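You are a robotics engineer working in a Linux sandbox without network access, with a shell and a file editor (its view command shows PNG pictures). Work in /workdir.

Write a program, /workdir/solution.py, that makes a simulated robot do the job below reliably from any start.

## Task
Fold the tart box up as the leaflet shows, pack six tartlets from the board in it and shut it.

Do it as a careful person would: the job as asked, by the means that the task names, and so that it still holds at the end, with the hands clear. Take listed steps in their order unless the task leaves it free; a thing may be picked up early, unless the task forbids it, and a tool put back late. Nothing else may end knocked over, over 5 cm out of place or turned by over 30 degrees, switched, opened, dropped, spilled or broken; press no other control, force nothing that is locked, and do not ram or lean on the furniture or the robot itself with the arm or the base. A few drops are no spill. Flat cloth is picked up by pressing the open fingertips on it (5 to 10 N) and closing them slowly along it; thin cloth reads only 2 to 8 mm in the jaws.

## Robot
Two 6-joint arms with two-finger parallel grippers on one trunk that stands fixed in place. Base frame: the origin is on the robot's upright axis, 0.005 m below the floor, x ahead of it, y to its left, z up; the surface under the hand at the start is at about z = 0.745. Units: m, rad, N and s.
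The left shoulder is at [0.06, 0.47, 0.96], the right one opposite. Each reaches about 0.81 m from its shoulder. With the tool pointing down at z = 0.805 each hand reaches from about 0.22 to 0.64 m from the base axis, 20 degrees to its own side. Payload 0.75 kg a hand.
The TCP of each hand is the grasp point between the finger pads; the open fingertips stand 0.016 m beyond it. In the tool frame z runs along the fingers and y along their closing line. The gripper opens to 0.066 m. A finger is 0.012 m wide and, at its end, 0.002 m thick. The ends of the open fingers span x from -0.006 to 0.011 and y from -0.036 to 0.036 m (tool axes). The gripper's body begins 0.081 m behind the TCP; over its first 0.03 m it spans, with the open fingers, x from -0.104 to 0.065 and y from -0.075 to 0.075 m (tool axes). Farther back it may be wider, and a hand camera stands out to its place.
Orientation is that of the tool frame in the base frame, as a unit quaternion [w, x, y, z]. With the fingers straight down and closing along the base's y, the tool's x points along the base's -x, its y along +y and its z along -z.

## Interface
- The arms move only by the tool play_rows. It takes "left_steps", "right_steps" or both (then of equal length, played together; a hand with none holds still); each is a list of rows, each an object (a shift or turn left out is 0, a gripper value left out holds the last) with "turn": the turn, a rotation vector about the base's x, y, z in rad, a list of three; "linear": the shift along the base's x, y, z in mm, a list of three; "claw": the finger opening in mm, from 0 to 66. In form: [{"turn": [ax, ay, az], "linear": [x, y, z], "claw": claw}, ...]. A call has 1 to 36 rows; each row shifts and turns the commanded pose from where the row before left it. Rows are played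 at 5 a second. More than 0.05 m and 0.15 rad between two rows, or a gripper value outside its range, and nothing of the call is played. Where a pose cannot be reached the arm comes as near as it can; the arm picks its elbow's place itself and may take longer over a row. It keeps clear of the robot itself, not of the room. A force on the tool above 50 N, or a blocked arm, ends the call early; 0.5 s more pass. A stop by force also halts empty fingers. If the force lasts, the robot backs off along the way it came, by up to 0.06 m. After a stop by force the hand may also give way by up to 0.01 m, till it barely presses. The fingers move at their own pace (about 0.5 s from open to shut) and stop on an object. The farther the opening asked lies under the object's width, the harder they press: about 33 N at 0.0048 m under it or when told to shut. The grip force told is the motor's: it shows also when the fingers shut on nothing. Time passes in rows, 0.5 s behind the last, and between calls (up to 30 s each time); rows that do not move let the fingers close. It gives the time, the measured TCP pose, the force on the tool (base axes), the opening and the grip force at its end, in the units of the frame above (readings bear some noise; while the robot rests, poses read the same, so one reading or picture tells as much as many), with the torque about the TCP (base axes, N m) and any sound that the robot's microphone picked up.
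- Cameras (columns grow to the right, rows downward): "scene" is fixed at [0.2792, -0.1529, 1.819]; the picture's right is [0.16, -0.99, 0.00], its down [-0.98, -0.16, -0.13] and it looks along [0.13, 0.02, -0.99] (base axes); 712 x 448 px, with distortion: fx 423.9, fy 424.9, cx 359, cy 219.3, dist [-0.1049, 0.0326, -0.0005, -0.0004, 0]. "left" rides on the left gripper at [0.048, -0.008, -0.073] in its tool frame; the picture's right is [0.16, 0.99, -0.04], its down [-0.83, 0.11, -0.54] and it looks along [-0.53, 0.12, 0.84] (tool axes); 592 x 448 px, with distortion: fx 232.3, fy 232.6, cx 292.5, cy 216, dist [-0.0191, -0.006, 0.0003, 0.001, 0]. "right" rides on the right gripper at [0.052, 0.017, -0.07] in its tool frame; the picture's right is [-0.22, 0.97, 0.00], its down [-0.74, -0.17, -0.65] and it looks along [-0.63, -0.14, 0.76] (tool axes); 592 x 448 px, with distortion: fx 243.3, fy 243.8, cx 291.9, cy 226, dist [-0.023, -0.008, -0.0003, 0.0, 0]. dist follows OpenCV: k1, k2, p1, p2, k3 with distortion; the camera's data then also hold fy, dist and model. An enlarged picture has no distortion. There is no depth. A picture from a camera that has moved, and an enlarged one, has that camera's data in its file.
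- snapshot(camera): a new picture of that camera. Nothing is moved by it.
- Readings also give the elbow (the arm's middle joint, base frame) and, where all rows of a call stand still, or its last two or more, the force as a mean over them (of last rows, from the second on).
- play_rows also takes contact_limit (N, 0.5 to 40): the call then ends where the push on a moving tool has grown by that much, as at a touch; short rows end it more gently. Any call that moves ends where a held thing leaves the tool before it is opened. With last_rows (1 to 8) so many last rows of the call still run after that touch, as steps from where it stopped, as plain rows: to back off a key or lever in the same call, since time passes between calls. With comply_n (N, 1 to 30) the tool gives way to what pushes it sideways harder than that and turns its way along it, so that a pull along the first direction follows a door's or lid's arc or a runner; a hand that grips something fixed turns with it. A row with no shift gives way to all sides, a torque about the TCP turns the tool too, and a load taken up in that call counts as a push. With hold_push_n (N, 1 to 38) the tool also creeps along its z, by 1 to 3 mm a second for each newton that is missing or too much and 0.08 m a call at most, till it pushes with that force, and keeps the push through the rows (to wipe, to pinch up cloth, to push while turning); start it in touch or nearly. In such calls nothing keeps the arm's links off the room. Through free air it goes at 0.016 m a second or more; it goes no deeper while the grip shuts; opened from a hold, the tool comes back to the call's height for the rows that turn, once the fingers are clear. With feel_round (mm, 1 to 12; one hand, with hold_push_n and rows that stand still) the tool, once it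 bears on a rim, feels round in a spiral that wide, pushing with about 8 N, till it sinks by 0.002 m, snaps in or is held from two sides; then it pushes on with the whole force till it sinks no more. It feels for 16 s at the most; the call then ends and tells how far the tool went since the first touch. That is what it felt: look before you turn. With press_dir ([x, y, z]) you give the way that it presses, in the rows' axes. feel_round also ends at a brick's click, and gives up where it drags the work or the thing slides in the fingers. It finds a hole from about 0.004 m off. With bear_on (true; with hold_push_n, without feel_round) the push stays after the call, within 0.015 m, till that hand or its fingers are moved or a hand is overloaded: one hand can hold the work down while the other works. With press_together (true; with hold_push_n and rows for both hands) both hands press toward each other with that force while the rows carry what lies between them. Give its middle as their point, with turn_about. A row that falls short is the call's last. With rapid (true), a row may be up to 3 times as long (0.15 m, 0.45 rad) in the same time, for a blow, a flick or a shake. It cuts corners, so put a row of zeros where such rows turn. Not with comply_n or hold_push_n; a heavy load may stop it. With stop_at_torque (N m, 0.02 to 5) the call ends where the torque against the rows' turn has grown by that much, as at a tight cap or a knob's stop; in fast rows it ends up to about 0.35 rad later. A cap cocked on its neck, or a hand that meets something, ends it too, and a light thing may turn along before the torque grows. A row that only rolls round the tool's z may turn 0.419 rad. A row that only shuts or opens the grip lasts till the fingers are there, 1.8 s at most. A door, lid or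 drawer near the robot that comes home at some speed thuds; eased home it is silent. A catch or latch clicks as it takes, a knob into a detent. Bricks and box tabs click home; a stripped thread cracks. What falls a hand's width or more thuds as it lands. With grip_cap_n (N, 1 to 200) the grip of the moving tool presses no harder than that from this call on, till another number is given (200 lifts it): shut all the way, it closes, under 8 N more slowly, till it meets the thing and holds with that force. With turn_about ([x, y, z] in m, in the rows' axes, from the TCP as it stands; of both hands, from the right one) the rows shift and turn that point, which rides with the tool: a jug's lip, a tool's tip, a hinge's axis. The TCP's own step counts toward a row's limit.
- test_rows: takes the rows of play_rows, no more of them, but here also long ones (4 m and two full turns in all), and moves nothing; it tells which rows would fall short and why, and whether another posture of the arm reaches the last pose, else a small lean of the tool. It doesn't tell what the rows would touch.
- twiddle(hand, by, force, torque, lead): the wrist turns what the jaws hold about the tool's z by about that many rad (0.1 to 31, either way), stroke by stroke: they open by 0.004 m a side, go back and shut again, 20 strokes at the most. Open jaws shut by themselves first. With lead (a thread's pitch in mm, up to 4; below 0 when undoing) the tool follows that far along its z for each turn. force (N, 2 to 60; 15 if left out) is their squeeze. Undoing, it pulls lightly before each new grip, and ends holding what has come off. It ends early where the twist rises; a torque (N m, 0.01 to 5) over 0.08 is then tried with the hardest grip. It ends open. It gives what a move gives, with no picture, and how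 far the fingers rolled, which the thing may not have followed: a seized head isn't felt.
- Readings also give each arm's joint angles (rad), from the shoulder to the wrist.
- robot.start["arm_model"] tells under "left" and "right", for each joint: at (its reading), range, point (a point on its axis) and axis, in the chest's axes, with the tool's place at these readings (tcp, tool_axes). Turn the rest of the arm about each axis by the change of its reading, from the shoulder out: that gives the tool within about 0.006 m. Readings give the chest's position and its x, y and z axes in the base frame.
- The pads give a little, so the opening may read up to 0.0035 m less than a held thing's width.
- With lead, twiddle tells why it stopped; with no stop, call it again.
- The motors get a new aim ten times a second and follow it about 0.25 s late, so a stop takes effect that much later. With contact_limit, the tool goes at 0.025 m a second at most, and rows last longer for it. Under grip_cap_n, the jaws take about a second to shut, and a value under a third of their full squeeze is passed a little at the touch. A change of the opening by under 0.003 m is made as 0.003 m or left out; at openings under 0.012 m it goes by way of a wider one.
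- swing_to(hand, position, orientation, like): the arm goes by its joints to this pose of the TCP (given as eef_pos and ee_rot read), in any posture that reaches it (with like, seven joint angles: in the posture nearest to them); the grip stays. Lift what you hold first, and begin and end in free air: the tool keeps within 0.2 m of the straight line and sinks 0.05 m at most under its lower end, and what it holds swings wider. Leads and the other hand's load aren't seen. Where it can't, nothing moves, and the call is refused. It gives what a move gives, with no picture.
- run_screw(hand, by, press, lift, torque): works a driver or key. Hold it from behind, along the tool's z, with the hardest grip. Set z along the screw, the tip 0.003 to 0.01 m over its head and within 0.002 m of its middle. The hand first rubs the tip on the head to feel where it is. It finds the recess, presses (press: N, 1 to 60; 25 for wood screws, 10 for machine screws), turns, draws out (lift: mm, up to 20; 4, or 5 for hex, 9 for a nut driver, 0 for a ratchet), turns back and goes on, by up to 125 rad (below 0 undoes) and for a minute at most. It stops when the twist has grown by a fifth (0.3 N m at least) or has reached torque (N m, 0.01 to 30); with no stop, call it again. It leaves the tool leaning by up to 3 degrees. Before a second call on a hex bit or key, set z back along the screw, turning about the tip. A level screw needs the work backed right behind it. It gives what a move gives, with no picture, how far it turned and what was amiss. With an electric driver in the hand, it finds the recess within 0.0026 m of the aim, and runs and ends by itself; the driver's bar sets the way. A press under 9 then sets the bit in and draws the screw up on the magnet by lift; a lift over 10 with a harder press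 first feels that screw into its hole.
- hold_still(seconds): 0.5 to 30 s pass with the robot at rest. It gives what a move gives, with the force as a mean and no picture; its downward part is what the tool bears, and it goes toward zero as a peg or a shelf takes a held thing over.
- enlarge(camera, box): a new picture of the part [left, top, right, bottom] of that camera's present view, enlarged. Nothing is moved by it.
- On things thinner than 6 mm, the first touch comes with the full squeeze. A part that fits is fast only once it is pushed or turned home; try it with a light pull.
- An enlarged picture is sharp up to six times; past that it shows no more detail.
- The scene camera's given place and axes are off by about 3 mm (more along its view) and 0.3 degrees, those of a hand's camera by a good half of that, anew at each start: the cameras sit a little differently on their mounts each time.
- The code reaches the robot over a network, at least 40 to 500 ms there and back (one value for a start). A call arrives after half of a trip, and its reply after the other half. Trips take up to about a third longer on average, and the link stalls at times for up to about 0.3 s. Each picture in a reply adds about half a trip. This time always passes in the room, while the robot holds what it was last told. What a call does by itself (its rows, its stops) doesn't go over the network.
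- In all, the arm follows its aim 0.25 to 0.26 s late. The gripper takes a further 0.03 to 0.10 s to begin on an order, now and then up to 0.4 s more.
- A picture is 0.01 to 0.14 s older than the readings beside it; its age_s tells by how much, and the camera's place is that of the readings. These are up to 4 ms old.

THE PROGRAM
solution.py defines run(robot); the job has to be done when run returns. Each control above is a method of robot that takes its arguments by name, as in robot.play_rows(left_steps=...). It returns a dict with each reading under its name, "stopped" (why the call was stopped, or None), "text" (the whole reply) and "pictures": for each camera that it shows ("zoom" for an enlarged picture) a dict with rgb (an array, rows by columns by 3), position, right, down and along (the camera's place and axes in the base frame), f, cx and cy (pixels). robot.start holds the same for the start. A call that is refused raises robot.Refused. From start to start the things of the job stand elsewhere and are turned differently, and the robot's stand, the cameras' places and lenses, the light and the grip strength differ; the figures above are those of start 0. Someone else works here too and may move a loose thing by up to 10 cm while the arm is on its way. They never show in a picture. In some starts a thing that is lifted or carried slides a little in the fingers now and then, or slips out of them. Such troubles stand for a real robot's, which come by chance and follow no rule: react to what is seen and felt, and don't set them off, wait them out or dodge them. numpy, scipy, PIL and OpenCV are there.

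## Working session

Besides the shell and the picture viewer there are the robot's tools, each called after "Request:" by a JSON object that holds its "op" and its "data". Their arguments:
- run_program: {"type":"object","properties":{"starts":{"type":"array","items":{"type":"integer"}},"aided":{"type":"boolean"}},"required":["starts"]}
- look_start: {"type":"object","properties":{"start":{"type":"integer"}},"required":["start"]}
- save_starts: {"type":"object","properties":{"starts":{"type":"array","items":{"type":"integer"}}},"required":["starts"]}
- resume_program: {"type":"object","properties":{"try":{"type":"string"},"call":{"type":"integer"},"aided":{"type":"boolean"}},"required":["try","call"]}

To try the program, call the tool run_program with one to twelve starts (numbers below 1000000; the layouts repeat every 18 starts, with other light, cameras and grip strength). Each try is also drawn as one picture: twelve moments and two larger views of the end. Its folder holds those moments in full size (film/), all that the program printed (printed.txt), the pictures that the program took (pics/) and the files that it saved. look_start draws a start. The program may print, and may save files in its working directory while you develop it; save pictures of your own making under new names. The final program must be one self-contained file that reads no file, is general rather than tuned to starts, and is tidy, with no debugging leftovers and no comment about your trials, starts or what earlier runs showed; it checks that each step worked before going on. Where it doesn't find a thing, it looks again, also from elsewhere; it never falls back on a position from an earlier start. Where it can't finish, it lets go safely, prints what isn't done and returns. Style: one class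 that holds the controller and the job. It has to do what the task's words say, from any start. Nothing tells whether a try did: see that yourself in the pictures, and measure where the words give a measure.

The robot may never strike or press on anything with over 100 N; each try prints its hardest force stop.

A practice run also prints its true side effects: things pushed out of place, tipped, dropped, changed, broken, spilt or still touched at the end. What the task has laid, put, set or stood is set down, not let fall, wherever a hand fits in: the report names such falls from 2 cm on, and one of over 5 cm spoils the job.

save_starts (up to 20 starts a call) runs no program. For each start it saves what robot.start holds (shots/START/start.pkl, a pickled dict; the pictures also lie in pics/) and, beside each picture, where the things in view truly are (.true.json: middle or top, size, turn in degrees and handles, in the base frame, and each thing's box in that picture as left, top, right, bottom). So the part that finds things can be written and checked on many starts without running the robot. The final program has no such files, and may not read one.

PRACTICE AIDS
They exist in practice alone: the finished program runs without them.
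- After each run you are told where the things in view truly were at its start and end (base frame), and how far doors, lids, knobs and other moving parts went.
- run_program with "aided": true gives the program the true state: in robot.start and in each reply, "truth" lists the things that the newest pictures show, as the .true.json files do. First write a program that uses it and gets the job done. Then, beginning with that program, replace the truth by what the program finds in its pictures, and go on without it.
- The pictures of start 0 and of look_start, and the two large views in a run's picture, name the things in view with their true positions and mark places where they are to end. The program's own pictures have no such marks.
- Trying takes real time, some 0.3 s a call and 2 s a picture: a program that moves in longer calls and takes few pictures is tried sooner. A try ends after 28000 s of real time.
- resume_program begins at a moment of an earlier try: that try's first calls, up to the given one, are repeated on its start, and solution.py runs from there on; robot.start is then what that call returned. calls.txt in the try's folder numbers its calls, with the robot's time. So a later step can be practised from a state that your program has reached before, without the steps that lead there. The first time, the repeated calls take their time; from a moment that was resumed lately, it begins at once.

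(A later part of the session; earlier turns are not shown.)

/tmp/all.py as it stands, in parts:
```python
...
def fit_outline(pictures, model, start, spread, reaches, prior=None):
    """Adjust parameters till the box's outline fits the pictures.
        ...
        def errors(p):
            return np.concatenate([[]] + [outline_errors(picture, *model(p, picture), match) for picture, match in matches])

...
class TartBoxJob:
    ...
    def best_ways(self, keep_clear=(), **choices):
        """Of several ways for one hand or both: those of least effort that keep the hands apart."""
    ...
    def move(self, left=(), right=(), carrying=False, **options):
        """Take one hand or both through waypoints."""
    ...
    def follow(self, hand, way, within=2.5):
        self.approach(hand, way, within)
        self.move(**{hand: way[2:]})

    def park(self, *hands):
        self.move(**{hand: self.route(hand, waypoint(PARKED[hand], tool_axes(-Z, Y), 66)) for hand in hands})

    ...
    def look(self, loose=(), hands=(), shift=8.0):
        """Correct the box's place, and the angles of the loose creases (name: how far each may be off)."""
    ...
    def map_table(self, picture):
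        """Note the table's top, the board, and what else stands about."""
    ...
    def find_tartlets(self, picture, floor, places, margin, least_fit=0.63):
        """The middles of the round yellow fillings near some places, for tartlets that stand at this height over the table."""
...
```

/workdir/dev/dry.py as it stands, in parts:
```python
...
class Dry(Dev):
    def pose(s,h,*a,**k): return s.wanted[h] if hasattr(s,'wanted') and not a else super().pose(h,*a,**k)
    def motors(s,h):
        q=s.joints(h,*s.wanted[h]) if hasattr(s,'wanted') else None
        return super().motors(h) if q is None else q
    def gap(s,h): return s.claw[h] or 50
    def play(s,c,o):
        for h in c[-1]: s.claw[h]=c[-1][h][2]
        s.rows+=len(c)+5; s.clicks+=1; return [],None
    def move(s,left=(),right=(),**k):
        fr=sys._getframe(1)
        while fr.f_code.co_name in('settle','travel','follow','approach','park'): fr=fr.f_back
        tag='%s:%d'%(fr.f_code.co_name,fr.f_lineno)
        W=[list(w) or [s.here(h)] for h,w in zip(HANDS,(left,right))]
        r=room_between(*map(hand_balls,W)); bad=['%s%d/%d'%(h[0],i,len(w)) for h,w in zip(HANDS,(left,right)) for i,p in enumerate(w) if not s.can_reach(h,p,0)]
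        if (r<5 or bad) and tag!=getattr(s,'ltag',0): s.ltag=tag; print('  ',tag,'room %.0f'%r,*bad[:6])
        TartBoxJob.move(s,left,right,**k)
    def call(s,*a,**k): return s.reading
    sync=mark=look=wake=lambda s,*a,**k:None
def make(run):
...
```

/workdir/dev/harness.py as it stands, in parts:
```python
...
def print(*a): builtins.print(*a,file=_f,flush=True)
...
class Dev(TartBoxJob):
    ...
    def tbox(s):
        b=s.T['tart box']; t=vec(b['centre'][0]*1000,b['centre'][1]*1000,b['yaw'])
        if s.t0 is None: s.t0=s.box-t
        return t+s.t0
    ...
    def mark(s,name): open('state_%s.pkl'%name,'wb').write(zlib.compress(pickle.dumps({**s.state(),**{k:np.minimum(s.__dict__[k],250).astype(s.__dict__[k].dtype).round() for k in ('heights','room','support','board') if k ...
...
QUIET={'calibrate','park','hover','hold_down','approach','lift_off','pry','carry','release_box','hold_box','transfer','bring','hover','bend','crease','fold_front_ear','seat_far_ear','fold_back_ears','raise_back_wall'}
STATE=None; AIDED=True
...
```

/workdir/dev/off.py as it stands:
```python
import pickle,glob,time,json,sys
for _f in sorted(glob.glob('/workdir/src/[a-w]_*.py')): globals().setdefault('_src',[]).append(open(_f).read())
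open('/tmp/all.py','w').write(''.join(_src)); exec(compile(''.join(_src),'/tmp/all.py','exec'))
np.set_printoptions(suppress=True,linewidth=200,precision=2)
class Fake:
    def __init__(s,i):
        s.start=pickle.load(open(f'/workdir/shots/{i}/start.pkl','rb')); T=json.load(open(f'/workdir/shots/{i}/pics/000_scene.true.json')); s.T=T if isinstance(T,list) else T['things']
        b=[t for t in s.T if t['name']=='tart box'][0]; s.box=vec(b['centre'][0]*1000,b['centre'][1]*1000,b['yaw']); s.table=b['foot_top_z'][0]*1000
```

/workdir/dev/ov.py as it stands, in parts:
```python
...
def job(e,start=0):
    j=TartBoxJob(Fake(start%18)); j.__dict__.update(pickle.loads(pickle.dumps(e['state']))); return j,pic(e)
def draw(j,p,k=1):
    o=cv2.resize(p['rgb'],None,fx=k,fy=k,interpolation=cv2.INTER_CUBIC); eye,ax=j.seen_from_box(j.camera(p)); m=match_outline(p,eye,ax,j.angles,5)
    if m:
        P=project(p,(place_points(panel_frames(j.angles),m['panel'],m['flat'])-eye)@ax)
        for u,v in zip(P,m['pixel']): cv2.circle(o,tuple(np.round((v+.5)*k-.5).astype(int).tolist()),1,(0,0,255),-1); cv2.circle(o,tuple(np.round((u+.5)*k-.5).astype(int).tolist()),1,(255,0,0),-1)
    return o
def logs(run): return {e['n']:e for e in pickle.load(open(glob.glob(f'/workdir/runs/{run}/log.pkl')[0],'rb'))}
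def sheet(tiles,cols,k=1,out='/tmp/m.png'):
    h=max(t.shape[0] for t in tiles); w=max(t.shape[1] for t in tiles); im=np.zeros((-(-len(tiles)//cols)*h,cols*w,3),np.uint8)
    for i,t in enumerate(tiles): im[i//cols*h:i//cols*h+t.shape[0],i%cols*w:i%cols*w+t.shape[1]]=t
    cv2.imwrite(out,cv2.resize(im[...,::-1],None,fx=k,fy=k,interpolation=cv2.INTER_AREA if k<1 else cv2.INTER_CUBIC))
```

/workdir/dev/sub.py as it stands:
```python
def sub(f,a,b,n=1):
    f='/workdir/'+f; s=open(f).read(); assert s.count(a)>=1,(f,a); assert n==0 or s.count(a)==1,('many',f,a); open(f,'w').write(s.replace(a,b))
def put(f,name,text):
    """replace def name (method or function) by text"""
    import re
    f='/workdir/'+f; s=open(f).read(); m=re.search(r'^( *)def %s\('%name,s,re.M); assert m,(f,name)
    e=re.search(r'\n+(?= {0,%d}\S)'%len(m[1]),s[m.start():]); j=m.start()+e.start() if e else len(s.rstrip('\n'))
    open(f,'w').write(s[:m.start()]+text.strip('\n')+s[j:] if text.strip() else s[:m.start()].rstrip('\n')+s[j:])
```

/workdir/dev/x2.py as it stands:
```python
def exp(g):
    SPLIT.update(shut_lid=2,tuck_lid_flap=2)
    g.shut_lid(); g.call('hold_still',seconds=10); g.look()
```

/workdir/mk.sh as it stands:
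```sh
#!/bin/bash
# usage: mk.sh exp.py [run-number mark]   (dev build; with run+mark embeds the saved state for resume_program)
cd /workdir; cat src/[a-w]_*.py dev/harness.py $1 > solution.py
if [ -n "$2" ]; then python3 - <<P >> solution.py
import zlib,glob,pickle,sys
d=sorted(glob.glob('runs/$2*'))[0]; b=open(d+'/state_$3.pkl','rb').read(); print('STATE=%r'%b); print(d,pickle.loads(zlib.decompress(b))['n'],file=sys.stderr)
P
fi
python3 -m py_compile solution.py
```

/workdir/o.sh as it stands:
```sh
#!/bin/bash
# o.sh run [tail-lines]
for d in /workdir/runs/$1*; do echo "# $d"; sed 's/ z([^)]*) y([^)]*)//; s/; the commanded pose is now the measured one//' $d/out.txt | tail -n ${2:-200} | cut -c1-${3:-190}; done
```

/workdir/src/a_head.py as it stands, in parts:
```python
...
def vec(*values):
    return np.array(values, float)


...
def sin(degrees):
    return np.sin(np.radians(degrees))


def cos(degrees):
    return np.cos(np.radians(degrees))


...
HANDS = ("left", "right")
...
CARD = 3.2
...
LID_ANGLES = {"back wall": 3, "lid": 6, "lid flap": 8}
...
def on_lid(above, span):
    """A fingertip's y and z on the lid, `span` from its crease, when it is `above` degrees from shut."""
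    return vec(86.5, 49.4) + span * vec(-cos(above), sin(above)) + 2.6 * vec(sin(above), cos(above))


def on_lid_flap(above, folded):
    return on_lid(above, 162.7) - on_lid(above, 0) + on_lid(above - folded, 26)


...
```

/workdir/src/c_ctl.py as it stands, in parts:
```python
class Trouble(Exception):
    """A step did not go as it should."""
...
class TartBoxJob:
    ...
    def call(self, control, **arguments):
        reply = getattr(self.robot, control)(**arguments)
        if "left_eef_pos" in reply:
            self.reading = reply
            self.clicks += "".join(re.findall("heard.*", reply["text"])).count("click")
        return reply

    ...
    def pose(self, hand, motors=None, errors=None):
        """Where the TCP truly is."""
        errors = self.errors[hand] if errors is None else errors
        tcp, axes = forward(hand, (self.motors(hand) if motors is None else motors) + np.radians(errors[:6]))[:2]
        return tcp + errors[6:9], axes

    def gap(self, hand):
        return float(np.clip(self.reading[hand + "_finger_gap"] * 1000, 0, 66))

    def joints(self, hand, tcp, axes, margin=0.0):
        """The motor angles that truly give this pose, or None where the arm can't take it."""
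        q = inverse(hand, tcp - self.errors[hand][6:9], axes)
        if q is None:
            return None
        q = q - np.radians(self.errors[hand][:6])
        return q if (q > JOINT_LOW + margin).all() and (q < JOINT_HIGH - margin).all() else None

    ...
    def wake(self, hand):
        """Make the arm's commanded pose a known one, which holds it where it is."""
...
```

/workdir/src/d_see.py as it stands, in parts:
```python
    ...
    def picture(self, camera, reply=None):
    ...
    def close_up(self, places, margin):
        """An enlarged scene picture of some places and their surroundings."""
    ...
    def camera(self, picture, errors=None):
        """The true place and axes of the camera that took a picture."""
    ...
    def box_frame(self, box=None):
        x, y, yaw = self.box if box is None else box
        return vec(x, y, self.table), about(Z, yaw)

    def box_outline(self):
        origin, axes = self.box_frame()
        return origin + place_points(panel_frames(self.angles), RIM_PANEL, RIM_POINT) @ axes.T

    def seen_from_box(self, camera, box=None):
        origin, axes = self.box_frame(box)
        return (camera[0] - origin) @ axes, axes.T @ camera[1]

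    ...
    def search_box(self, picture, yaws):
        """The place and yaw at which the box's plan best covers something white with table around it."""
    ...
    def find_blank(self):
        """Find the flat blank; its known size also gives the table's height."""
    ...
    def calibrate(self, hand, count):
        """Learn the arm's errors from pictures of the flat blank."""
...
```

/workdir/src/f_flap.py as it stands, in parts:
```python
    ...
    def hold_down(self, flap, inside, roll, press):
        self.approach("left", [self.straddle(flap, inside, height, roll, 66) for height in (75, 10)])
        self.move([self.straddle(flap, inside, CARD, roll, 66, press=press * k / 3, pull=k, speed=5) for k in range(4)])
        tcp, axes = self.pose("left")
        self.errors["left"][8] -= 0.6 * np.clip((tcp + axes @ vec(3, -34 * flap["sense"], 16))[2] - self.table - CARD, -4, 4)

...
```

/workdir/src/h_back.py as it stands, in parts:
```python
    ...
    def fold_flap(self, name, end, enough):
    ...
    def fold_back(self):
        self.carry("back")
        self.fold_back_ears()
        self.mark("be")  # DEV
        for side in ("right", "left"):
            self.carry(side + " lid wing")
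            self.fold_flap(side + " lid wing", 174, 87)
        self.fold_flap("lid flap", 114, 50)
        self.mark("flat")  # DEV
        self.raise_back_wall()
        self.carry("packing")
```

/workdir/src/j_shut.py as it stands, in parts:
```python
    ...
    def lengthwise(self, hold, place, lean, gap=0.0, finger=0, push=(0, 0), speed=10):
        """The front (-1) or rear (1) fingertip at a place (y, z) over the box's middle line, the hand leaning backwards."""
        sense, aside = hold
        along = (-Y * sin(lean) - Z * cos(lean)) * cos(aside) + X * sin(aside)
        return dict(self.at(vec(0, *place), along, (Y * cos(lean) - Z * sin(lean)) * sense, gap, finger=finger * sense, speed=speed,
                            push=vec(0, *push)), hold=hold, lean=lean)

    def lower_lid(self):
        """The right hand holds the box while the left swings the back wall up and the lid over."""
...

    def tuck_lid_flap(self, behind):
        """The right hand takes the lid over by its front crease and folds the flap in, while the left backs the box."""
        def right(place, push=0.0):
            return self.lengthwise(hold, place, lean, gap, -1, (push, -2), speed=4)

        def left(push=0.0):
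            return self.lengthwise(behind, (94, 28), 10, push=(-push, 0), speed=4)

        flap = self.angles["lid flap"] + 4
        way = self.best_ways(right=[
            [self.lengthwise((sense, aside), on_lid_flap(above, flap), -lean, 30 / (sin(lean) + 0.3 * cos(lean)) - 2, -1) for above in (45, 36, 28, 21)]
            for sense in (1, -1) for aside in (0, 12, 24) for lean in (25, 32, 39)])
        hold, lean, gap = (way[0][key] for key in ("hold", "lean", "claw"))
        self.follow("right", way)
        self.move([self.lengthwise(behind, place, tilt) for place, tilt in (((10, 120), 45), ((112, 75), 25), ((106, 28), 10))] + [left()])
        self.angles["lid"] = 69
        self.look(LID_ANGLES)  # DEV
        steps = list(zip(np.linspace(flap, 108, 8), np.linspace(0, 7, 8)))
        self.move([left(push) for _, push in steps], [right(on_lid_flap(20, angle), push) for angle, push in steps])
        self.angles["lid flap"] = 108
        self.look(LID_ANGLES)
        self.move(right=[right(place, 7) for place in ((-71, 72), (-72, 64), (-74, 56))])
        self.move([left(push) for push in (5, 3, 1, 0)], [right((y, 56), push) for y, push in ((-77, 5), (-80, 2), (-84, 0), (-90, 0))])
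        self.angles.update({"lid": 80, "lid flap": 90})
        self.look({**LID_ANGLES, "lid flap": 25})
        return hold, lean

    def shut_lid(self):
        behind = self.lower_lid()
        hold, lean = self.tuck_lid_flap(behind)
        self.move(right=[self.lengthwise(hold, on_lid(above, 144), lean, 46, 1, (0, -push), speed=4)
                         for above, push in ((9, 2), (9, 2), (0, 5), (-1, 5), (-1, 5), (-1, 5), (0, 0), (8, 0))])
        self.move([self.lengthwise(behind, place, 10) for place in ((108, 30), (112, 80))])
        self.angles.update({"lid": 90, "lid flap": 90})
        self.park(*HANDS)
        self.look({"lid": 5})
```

```bash
cd /workdir && ./o.sh 099
```

```text
# /workdir/runs/099_start0
471 look (-0 -3 -1)  188/150 box=(0 2 0) ls=91 wt=83 iw=96
476 lower_lid: L(2.1 17.0 131.5)(2.1 18.5 130.1) F(-6 7 1) g0.0/24 box=0 ls=90 bw=90 l=40 lf=60
478 lower_lid: L(1.4 -10.9 103.2)(1.4 -9.5 101.8) F(-6 7 2) g0.0/24 box=(0 -3 -1) l=61
479 look (0 -4 -1) bw~90 l~62 lf~61 173/26 box=0
481 tuck_lid_flap: lF(-5 6 2) R(-0.2 -86.5 91.4)(-0.2 -59.3 113.3) F(1 1 3) g32.9/0 l=69
482 tuck_lid_flap: L(1.9 113.6 75.2) F(5 -5 -4) g0.0/24 rbe=90
483 tuck_lid_flap: L(2.3 93.7 28.3) F(-7 8 1) g0.0/24 
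484 look (-0 -0 -0) bw~90 l~70 lf~60 180/27 
485 tuck_lid_flap: L(3.1 91.5 29.2) F(-2 7 0) g0.0/24 R(0.4 -68.8 78.8)(0.4 -41.2 101.2) F(-4 -10 3) g33.5/2 z(0.00 0.63 -0.78) y(-0.00 0.78 0.63) l=70 lf=116
486 look (0 -1 -0) bw~90 l~71 lf~116 189/25 
487 tuck_lid_flap: lF(-2 8 -0) R(-2.9 -70.4 62.6)(-3.0 -42.8 84.9) F(0 -3 4) g33.5/1 box=(-2 -1 -1) l=76 lf=119
488 tuck_lid_flap: lF(-3 8 0) R(-3.6 -71.4 55.2)(-3.8 -43.8 77.6) F(1 -3 3) g33.5/1 box=(-3 -1 -1) l=78 lf=118
489 tuck_lid_flap: L(0.4 91.1 29.2) F(-6 6 2) g0.0/24 R(-1.1 -90.8 53.6)(-1.2 -63.4 75.5) F(5 4 -1) g33.1/0 z(-0.00 0.62 -0.78) y(-0.00 0.78 0.62) box=(0 -10 -1) l=80 lf=95
490 look (-1 -10 -1) bw~90 l~81 lf~95 154/52 box=0
491 shut_lid: R(1.2 -50.1 79.9)(1.4 -86.3 49.6) F(3 5 9) g45.2/0 bw=86 l=81 lf=91 rbe=89
492 shut_lid: R(7.3 -46.8 79.9)(8.1 -80.1 49.3) F(-6 -5 37) g43.2/0 box=(8 3 -0) lbe=89 fw=91 wt=85 iw=94 l=82 lf=92
493 shut_lid: R(7.5 -46.8 79.8)(8.1 -80.0 49.2) F(-7 -6 37) g43.2/0 wt=86 iw=93
494 shut_lid: R(5.1 -51.9 80.5)(5.4 -88.4 50.0) F(1 1 3) g45.5/0 box=(5 -3 -0) fw=89 l=81 lf=91
495 shut_lid: L(2.8 112.2 81.0) F(1 -2 -4) g0.0/25 
497 look (4 -5 -1) l~85 101/130 box=0
499 look (0 -0 -0)  93/125 
== mark end 499 t=1302
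```

```bash
cd /workdir && cat > /tmp/e.py <<'E'
exec(open('dev/sub.py').read())
put('src/j_shut.py','tuck_lid_flap','''
    def tuck_lid_flap(self, behind):
        """The right hand takes the lid over by its front crease and folds the flap in, while the left backs the box."""
        def right(place, push=0.0):
            return self.lengthwise(way[0]["hold"], place, way[0]["lean"], way[0]["claw"], -1, (push, -2), speed=4)

        def left(push=0.0):
            return self.lengthwise(behind, (94, 28), 10, push=(-push, 0), speed=4)

        flap = self.angles["lid flap"] + 4
        way = self.best_ways(right=[
            [self.lengthwise((sense, aside), on_lid_flap(above, flap), -lean, 30 / (sin(lean) + 0.3 * cos(lean)) - 2, -1) for above in (45, 36, 28, 21)]
            for sense in (1, -1) for aside in (0, 12, 24) for lean in (25, 32, 39, 45)])
        self.follow("right", way)
        self.move([self.lengthwise(behind, place, lean) for place, lean in (((10, 120), 45), ((112, 75), 25), ((106, 28), 10))] + [left()])
        pushes = np.linspace(0, 6, 8)
        self.move([left(push) for push in pushes], [right(on_lid_flap(20, angle), push) for angle, push in zip(np.linspace(flap, 108, 8), pushes)])
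        self.move(right=[right(place, 6) for place in ((-71, 72), (-72, 64), (-74, 57))])
        self.move([left(push) for push in (4, 2, 0)], [right((y, 57), push) for y, push in ((-76, 4), (-78, 2), (-80, 0))])
        self.angles.update({"lid": 79, "lid flap": 98})
        self.look({**LID_ANGLES, "lid flap": 25})
        self.move([self.lengthwise(behind, place, lean) for place, lean in (((106, 30), 10), ((108, 72), 20), (on_lid(22, 105), 35), (on_lid(9, 105), 35))])
        self.move(right=[right((-86, 64)), dict(right((-125, 105)), speed=15)])
''')
put('src/j_shut.py','shut_lid','''
    def shut_lid(self):
        behind = self.lower_lid()
        self.tuck_lid_flap(behind)
        self.move([self.lengthwise(behind, on_lid(above, span), 35, push=(-push / 3, -push), speed=4)
                   for above, span, push in ((5, 107, 6), (0, 110, 7), (-1, 112, 7), (-1, 112, 7), (-1, 112, 7), (0, 112, 0), (8, 112, 0))])
        self.angles.update({"lid": 90, "lid flap": 90})
        self.park(*HANDS)
        self.look({"back wall": 3, "lid": 5})
''')
E
python3 /tmp/e.py; ./mk.sh dev/x2.py 097_start0 packed
```

```text
runs/097_start0 467
```

Request:
{"op": "resume_program", "data": {"try": "097_start0", "call": 467, "aided": true}}

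```text
start 0: the program ran to its end; ended at 1309 s after 34 calls; force stops 0; side effects: none; picture: runs/100_start0/film.png
truly, at the start (base frame, m): tart box middle [0.489, 0.026, 0.746], turned 1.0 degrees; tartlet middle [0.425, -0.313, 0.768], turned 105.0 degrees; tart box inside top [0.489, 0.028, 0.748], turned 1.0 degrees; tartlet middle [0.349, -0.245, 0.768], turned 62.0 degrees; tartlet middle [0.51, -0.229, 0.768], turned 155.0 degrees; tartlet middle [0.356, -0.321, 0.768], turned 125.0 degrees; tartlet middle [0.518, -0.314, 0.768], turned 135.0 degrees; tartlet middle [0.426, -0.248, 0.768], turned 60.0 degrees; tart box left side middle [0.369, 0.024, 0.746], turned to 0.0 degrees (shut 90.0, open 0.0); tart box left front ear middle [0.372, -0.089, 0.746], turned to -0.0 degrees (shut 90.0, open 0.0); board middle [0.438, -0.294, 0.751], turned 87.0 degrees; tart box left back ear middle [0.366, 0.133, 0.746], turned to 0.0 degrees (shut 90.0, open 0.0); tart box front wall middle [0.491, -0.084, 0.746], turned to -0.0 degrees (shut 90.0, open 0.0); tart box wall top middle [0.492, -0.111, 0.746], turned to -0.0 degrees (shut 90.0, open 0.0); tart box back wall middle [0.486, 0.137, 0.746], turned to -0.0 degrees (shut 90.0, open 0.0); tart box inner wall middle [0.493, -0.137, 0.746], turned to 0.0 degrees (shut 90.0, open 0.0)
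truly, at the end (base frame, m): tart box middle [0.382, -0.084, 0.746], turned -6.0 degrees; tart box inside top [0.382, -0.082, 0.748], turned -6.0 degrees; board middle [0.438, -0.294, 0.751], turned 87.0 degrees; tart box wall top middle [0.373, -0.167, 0.794], turned to 82.3 degrees (shut 90.0, open 0.0); tart box front wall middle [0.373, -0.17, 0.77], turned to 89.4 degrees (shut 90.0, open 0.0); tart box inner wall middle [0.374, -0.163, 0.771], turned to 96.7 degrees (shut 90.0, open 0.0); tart box lid flap middle [0.374, -0.158, 0.768], turned to 84.9 degrees (shut 90.0, open 0.0)
truly, parts that move: tart box left side turns from 90 (shut) to 0 (open) degrees: 0 at the start, 0 to 91.1 on the way, 90.4 at the end; tart box left front ear turns from 90 (shut) to 0 (open) degrees: -0 at the start, -0 to -0 on the way, -0 at the end; tart box left back ear turns from 90 (shut) to 0 (open) degrees: 0 at the start, 0 to 90.1 on the way, 90 at the end; tart box front wall turns from 90 (shut) to 0 (open) degrees: -0 at the start, -0 to 89.4 on the way, 89.4 at the end; tart box wall top turns from 90 (shut) to 0 (open) degrees: -0 at the start, -0 to 82.3 on the way, 82.3 at the end; tart box back wall turns from 90 (shut) to 0 (open) degrees: -0 at the start, -0 to 90.5 on the way, 87.5 at the end; tart box inner wall turns from 90 (shut) to 0 (open) degrees: 0 at the start, 0 to 97 on the way, 96.7 at the end; tart box right side turns from 90 (shut) to 0 (open) degrees: 89.8 at the start, 89.8 to 89.8 on the way, 89.8 at the end
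```

```bash
cd /workdir && ./o.sh 100 17; ./mk.sh dev/x2.py 097_start3 packed
```

```text
# /workdir/runs/100_start0
483 tuck_lid_flap: L(1.7 93.6 28.2) F(-7 9 1) g0.0/24 l=68 lf=61
484 tuck_lid_flap: L(1.8 91.0 29.4) F(-4 8 0) g0.0/24 R(0.3 -70.4 78.1)(0.1 -47.5 100.7) F(-4 -7 2) g30.2/1 z(-0.00 0.70 -0.71) y(-0.00 0.71 0.70) box=(1 -2 0) l=69 lf=112
485 tuck_lid_flap: lF(-3 9 0) R(-1.7 -70.7 62.3)(-1.7 -47.8 85.0) F(-0 -2 4) g30.2/1 box=(0 -2 -1) l=75 lf=117
486 tuck_lid_flap: lF(-3 8 1) R(-2.5 -71.3 57.0)(-2.6 -48.5 79.8) F(2 -3 3) g30.2/1 box=(-1 -2 -1) l=77
487 tuck_lid_flap: L(0.4 88.5 29.1) F(-3 2 1) g0.0/24 R(-1.3 -80.1 55.2)(-1.2 -56.6 78.4) F(5 5 1) g31.0/4 z(-0.00 0.70 -0.71) y(0.00 0.71 0.70) box=(1 -9 -1) lf=114
488 look (-0 -9 -1) bw~91 l~79 lf~114 165/44 box=0
489 tuck_lid_flap: L(1.0 107.3 71.8) F(7 -6 -3) g0.0/24 rF(4 5 0) 
490 tuck_lid_flap: L(4.0 -19.4 73.9) F(-7 9 4) g0.0/24 rF(4 3 -0) box=(2 -2 0) l=78 lf=113
  !! ['stopped in row 4 (right hand): the held thing left the tool']
493 tuck_lid_flap: R(-0.7 -125.3 102.4)(-0.9 -102.5 124.9) F(4 3 -4) g30.1/0 box=(1 -3 0) bw=89 l=80 lf=94
494 shut_lid: L(-0.4 -21.8 48.6) F(-7 9 3) g0.0/25 rF(4 3 -3) box=(-2 -4 -1) bw=88 l=95 lf=85
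495 shut_lid: L(0.2 -26.1 48.6) F(1 -1 6) g0.0/25 rF(4 4 -4) box=(-1 -8 -1)
496 shut_lid: L(-0.0 -27.1 54.9) F(1 -0 -3) g0.0/25 rF(5 3 -4) box=(-1 -9 -1)
497 shut_lid: L(1.5 -24.2 71.5) F(8 -11 -4) g0.0/24 rF(4 3 -3) 
499 look (-2 -10 -1) bw~86 l~88 200/72 box=0
501 look (-0 1 0)  149/81 
== mark end 501 t=1309runs/097_start3 388
```

Request:
{"op": "resume_program", "data": {"try": "097_start3", "call": 388, "aided": true}}

```text
start 3: the program ran to its end; ended at 1054 s after 32 calls; force stops 0; side effects: none; picture: runs/101_start3/film.png
truly, at the start (base frame, m): tart box middle [0.477, 0.078, 0.749], turned -29.0 degrees; tartlet middle [0.32, -0.295, 0.77], turned -119.0 degrees; tart box inside top [0.477, 0.08, 0.751], turned -29.0 degrees; tartlet middle [0.516, -0.2, 0.77], turned 80.0 degrees; tartlet middle [0.324, -0.182, 0.77], turned -155.0 degrees; tartlet middle [0.397, -0.282, 0.77], turned 29.0 degrees; tartlet middle [0.413, -0.222, 0.77], turned -170.0 degrees; tartlet middle [0.501, -0.28, 0.77], turned 15.0 degrees; tart box left front ear middle [0.317, 0.04, 0.749], turned to -0.0 degrees (shut 90.0, open 0.0); tart box wall top middle [0.409, -0.041, 0.749], turned to -0.0 degrees (shut 90.0, open 0.0); tart box front wall middle [0.422, -0.018, 0.749], turned to -0.0 degrees (shut 90.0, open 0.0); tart box inner wall middle [0.396, -0.064, 0.749], turned to 0.0 degrees (shut 90.0, open 0.0); tart box left side middle [0.372, 0.138, 0.749], turned to 0.0 degrees (shut 90.0, open 0.0); board middle [0.411, -0.25, 0.754], turned 87.0 degrees; tart box right front ear middle [0.526, -0.078, 0.749], turned to -0.0 degrees (shut 90.0, open 0.0); tart box right side middle [0.581, 0.019, 0.749], turned to 0.0 degrees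 (shut 90.0, open 0.0)
truly, at the end (base frame, m): tart box middle [0.377, -0.057, 0.749], turned -2.0 degrees; tartlet middle [0.378, -0.091, 0.761], turned -121.0 degrees; tart box inside top [0.377, -0.056, 0.751], turned -2.0 degrees; tartlet middle [0.381, -0.023, 0.761], turned 12.0 degrees; tartlet middle [0.436, -0.029, 0.761], turned -3.0 degrees; tartlet middle [0.323, -0.085, 0.761], turned -171.0 degrees; tartlet middle [0.327, -0.02, 0.761], turned 143.0 degrees; board middle [0.411, -0.25, 0.754], turned 87.0 degrees; tart box wall top middle [0.373, -0.141, 0.796], turned to 92.8 degrees (shut 90.0, open 0.0)
truly, parts that move: tart box left front ear turns from 90 (shut) to 0 (open) degrees: -0 at the start, -1.1 to 148.8 on the way, 89.6 at the end; tart box wall top turns from 90 (shut) to 0 (open) degrees: -0 at the start, -0.1 to 97.5 on the way, 92.8 at the end; tart box front wall turns from 90 (shut) to 0 (open) degrees: -0 at the start, -0.8 to 90 on the way, 89.4 at the end; tart box inner wall turns from 90 (shut) to 0 (open) degrees: 0 at the start, 0 to 109.8 on the way, 86.3 at the end; tart box left side turns from 90 (shut) to 0 (open) degrees: 0 at the start, 0 to 118.7 on the way, 89.5 at the end; tart box right front ear turns from 90 (shut) to 0 (open) degrees: -0 at the start, -1.1 to 148.6 on the way, 89.6 at the end; tart box right side turns from 90 (shut) to 0 (open) degrees: 0 at the start, 0 to 113.7 on the way, 89.6 at the end; tart box left lid wing turns from 90 (shut) to 0 (open) degrees: 0 at the start, 0 to 172 on the way, 92.6 at the end
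```

```bash
cd /workdir && ./o.sh 101 23
```

```text
# /workdir/runs/101_start3
392 look (-2 -1 -0)  190/113 
397 lower_lid: L(2.2 19.1 130.9)(2.2 20.5 129.5) F(-6 8 1) g0.0/24 box=(2 -1 -2) l=40 lf=67 bw=91
399 lower_lid: L(1.6 -8.8 102.6)(1.6 -7.3 101.2) F(-4 6 2) g0.0/25 box=(1 -5 -2) l=61 bw=90
400 look (0 -4 -1) bw~91 l~59 lf~64 159/30 box=0
402 tuck_lid_flap: lF(-4 3 2) R(0.7 -84.1 89.9)(0.9 -61.6 112.3) F(1 2 3) g29.7/0 l=69 bw=91
403 tuck_lid_flap: L(0.6 115.0 72.6) F(6 -5 -2) g0.0/24 bw=90 rbe=90
404 tuck_lid_flap: L(1.4 95.2 27.8) F(-7 7 1) g0.0/24 
405 tuck_lid_flap: L(0.9 94.0 28.3) F(-2 8 2) g0.0/25 R(-0.1 -68.7 78.3)(-0.4 -46.0 101.0) F(-4 -7 3) g30.1/1 z(0.21 0.69 -0.69) y(-0.01 0.71 0.71) l=70 lf=114
406 tuck_lid_flap: lF(-2 6 2) R(-1.5 -69.9 63.4)(-1.6 -47.2 86.1) F(1 -2 3) g30.1/1 l=76 lf=117
407 tuck_lid_flap: lF(-1 7 2) R(-1.7 -71.4 57.8)(-1.8 -48.7 80.5) F(1 -2 2) g30.1/0 l=78 lf=115
408 tuck_lid_flap: L(0.5 93.6 28.4) F(-3 3 2) g0.0/24 R(-1.4 -80.9 55.3)(-1.4 -58.5 77.7) F(3 5 -3) g29.7/0 z(0.20 0.69 -0.69) y(0.00 0.71 0.71) box=(-0 -1 -2) lf=96
409 look (-1 -1 -1) bw~90 l~79 lf~96 136/71 box=0
410 tuck_lid_flap: L(1.5 110.1 70.3) F(7 -7 -3) g0.0/24 rF(5 4 -3) l=79 lf=95
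411 tuck_lid_flap: L(0.4 -16.7 72.0) F(-7 9 4) g0.0/24 rF(4 4 -3) l=80 bw=89
412 tuck_lid_flap: R(-0.6 -125.9 103.8)(-0.8 -103.3 126.1) F(4 4 -4) g29.7/0 bw=90
413 shut_lid: L(-1.5 -21.1 48.4) F(-7 9 8) g0.0/24 rF(3 4 -4) box=(-1 -3 -1) l=92 lf=89
414 shut_lid: L(-0.7 -23.6 48.1) F(-7 9 9) g0.0/24 rF(4 3 -4) box=(0 -5 0) bw=91
415 shut_lid: L(-1.1 -23.5 48.8) F(-1 2 -3) g0.0/25 rF(3 5 -4) l=93 lf=87 bw=89
416 shut_lid: L(-1.1 -22.8 63.7) F(8 -9 -3) g0.0/24 rF(4 3 -4) l=94 lf=86
418 look (-2 -5 0) bw~89 l~94 146/28 box=(2 0 -0)
420 look (0 0 -0)  108/105 box=(2 0 0)
== mark end 420 t=1054
```

```bash
cd /workdir && cat > /tmp/a.py <<'E'
exec(open('dev/ov.py').read())
T=[]
for r in ('100_start0','101_start3','099_start0'):
    L=logs(r); e=L[max(L)]; j,p=job(e); T.append(cv2.resize(draw(j,p),(480,440)))
sheet(T,3)
E
python3 /tmp/a.py
```

```text
(no output)
```

View /tmp/m.png

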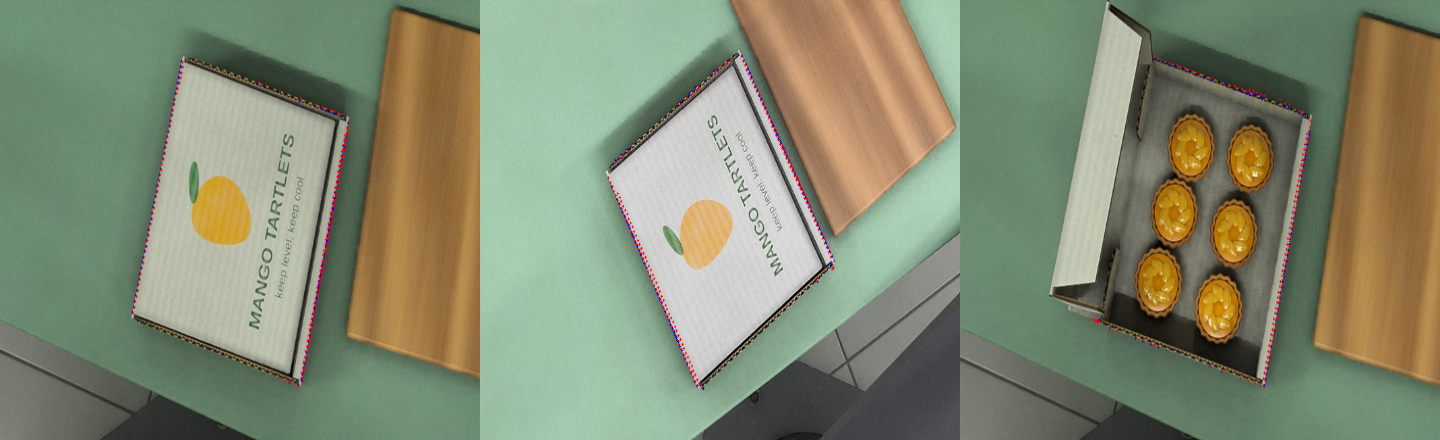

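```bash
cd /workdir
cat > /tmp/e.py <<'E'
exec(open('dev/sub.py').read())
sub('src/j_shut.py','np.linspace(flap, 108, 8)','np.linspace(flap, 103, 8)')
sub('src/j_shut.py','''        self.move(right=[right(place, 6) for place in ((-71, 72), (-72, 64), (-74, 57))])''','''        self.move(right=[right(on_lid_flap(above, 103), 5) for above in (17, 14.5, 12.3)])''')
sub('src/j_shut.py','right((y, 57), push) for y, push in ((-76, 4), (-78, 2), (-80, 0))','right((y, 58), push) for y, push in ((-76, 4), (-77, 2), (-78, 0))')
put('src/j_shut.py','shut_lid','''
    def press_lid(self, behind):
        for above, push in (6, 3), (3, 3), (0, 3), (0, 5), (0, 7), (0, 10), (0, 14):
            self.move([self.lengthwise(behind, on_lid(above, 110), 35, push=(-push / 3, -push), speed=4)] * 2)
            if self.tip_height("left") < on_lid(0, 110)[1] + 0.5:
                break
        self.move([self.lengthwise(behind, on_lid(above, 110), 35, speed=4) for above in (0, 8)])

    def shut_lid(self):
        for _ in range(3):
            behind = self.lower_lid()
            self.tuck_lid_flap(behind)
            self.press_lid(behind)
            self.park(*HANDS)
            self.call("hold_still", seconds=5)
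            middle = self.box_frame()[0][None]
            if len(self.find_tartlets(self.close_up(middle, 160), CARD, middle, 100)) < 2:
                self.angles.update({"back wall": 90, "lid": 90, "lid flap": 90})
                self.look({"back wall": 3, "lid": 5, "lid flap": 30})
                return
            self.angles.update({"back wall": 55, "lid": 48, "lid flap": 60})
            self.look(dict.fromkeys(LID_ANGLES, 12))
        raise Trouble("the lid won't stay shut")
''')
sub('src/c_ctl.py','''    def joints(self''','''    def tip_height(self, hand, finger=0):
        tcp, axes = self.pose(hand)
        return (tcp + axes @ vec(3, finger * (self.gap(hand) / 2 + 1), 16))[2] - self.table

    def joints(self''')
sub('src/f_flap.py','''        tcp, axes = self.pose("left")
        self.errors["left"][8] -= 0.6 * np.clip((tcp + axes @ vec(3, -34 * flap["sense"], 16))[2] - self.table - CARD, -4, 4)''',
'''        self.errors["left"][8] -= 0.6 * np.clip(self.tip_height("left", -flap["sense"]) - CARD, -4, 4)''')
sub('src/h_back.py','self.fold_flap("lid flap", 114, 50)','self.fold_flap("lid flap", 108, 45)')
put('src/d_see.py','look','''
    def look(self, loose=(), hands=()):
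        """Correct the box's place, and the angles of the loose creases (name: how far each may be off).

        If the box isn't where it was left, it is sought all over the table.
        """
        def model(x, picture):
            return *self.seen_from_box(self.camera(picture), x[:3]), {**self.angles, **dict(zip(loose, x[3:]))}

        def fit():
            pictures = [self.close_up(self.box_outline(), 40)] + [self.picture(hand) for hand in hands]
            start = np.r_[self.box, [self.angles[name] for name in loose]]
            return fit_outline(pictures, model, start, vec(8, 8, 2, *loose.values()), (30, 20, 12, 8, 4, 3))

        loose = dict(loose)
        fits = [fit()]
        if fits[0][2].sum() < 0.8 * fits[0][3].sum() + 10:
            print("search", fits[0][2].sum(), fits[0][3].sum())  # DEV
            self.box = self.search_box(self.picture("scene"), self.box[2] + np.arange(-45, 46, 3))
            fits.append(fit())
        x, spread, good, bad = max(fits, key=lambda found: 2 * found[2].sum() - found[3].sum() + 60 * (found is fits[0]))
        self.box = x[:3]
        self.angles.update(zip(loose, x[3:]))
        return spread, good, bad
''')
E
python3 /tmp/e.py; cat > dev/x1.py <<'E'
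AIDED=False
QUIET|={'tuck_lid_flap','lower_lid'}
def survey(g):
    for h in HANDS: g.wake(h)
    g.park(*HANDS); g.map_table(g.find_blank())
    if g.T: g.tbox()
    g.calibrate('left',8); g.park('left'); g.calibrate('right',6); g.park('right'); g.look()
STAGES=[('cal',survey),('sides',Dev.fold_sides),('front',Dev.fold_front),('back',Dev.fold_back),('packed',Dev.pack),('shut',Dev.shut_lid)]
def exp(g):
    names=[n for n,_ in STAGES]
    for n,f in STAGES[names.index(g.stage)+1 if STATE else 0:]: f(g); g.mark(n)
E
sed -i 's/    sync=mark=look=wake=lambda/    find_tartlets=lambda s,*a:[]\n    close_up=sync=mark=look=wake=lambda/' dev/dry.py
./mk.sh dev/x1.py; nproc; for r in 067_start{5,8,11} 095_start{0,3,4,6,9,12,16,17} 068_start{1,13} 091_start{2,10} 097_start14; do echo $r; done | xargs -P 4 -n 1 sh -c 'python3 dev/dry.py $0 | grep -v goal | tr "\n" " " | cut -c1-250; echo'
```

```text
2
095_start0 plan 65 -4 plan 64 1    take_over_front_wall:1122 room 4    take_over_front_wall:1124 room 4 dry ok, cpu 36 s, sim 681 s 

067_start8 plan 65 2 plan 64 7 dry ok, cpu 38 s, sim 672 s 

067_start5 plan 65 -2 plan 64 3    take_over_front_wall:1122 room 3 dry ok, cpu 38 s, sim 671 s 

067_start11 plan 284 19    fold_front_ear:1056 room 475 r5/6 plan 216 110    fold_back_ears:1209 room 70 l7/8 dry ok, cpu 44 s, sim 763 s 

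095_start3 plan 65 -4    roll_front_wall:1102 room -1    roll_front_wall:1103 room -1 dry ok, cpu 37 s, sim 677 s 

095_start4 plan 62 9 plan 65 5 dry ok, cpu 36 s, sim 664 s 

095_start6 plan 64 3 dry ok, cpu 41 s, sim 680 s 

095_start9 plan 62 1    fold_front_ear:1057 room 4 plan 66 8 dry ok, cpu 41 s, sim 735 s 

095_start12 plan 65 1 plan 64 5 dry ok, cpu 37 s, sim 670 s 

095_start16 plan 65 6 dry ok, cpu 38 s, sim 667 s 

095_start17 plan 65 2 plan 64 6 dry ok, cpu 39 s, sim 682 s 

068_start1 plan 65 9 dry ok, cpu 37 s, sim 673 s 

068_start13 plan 65 2 plan 64 6 dry ok, cpu 36 s, sim 665 s 

091_start2 plan 65 1 plan 64 5 dry ok, cpu 36 s, sim 680 s 

091_start10 plan 65 6 dry ok, cpu 33 s, sim 668 s 

097_start14 plan 63 -3 plan 60 8 dry ok, cpu 31 s, sim 673 s 
```

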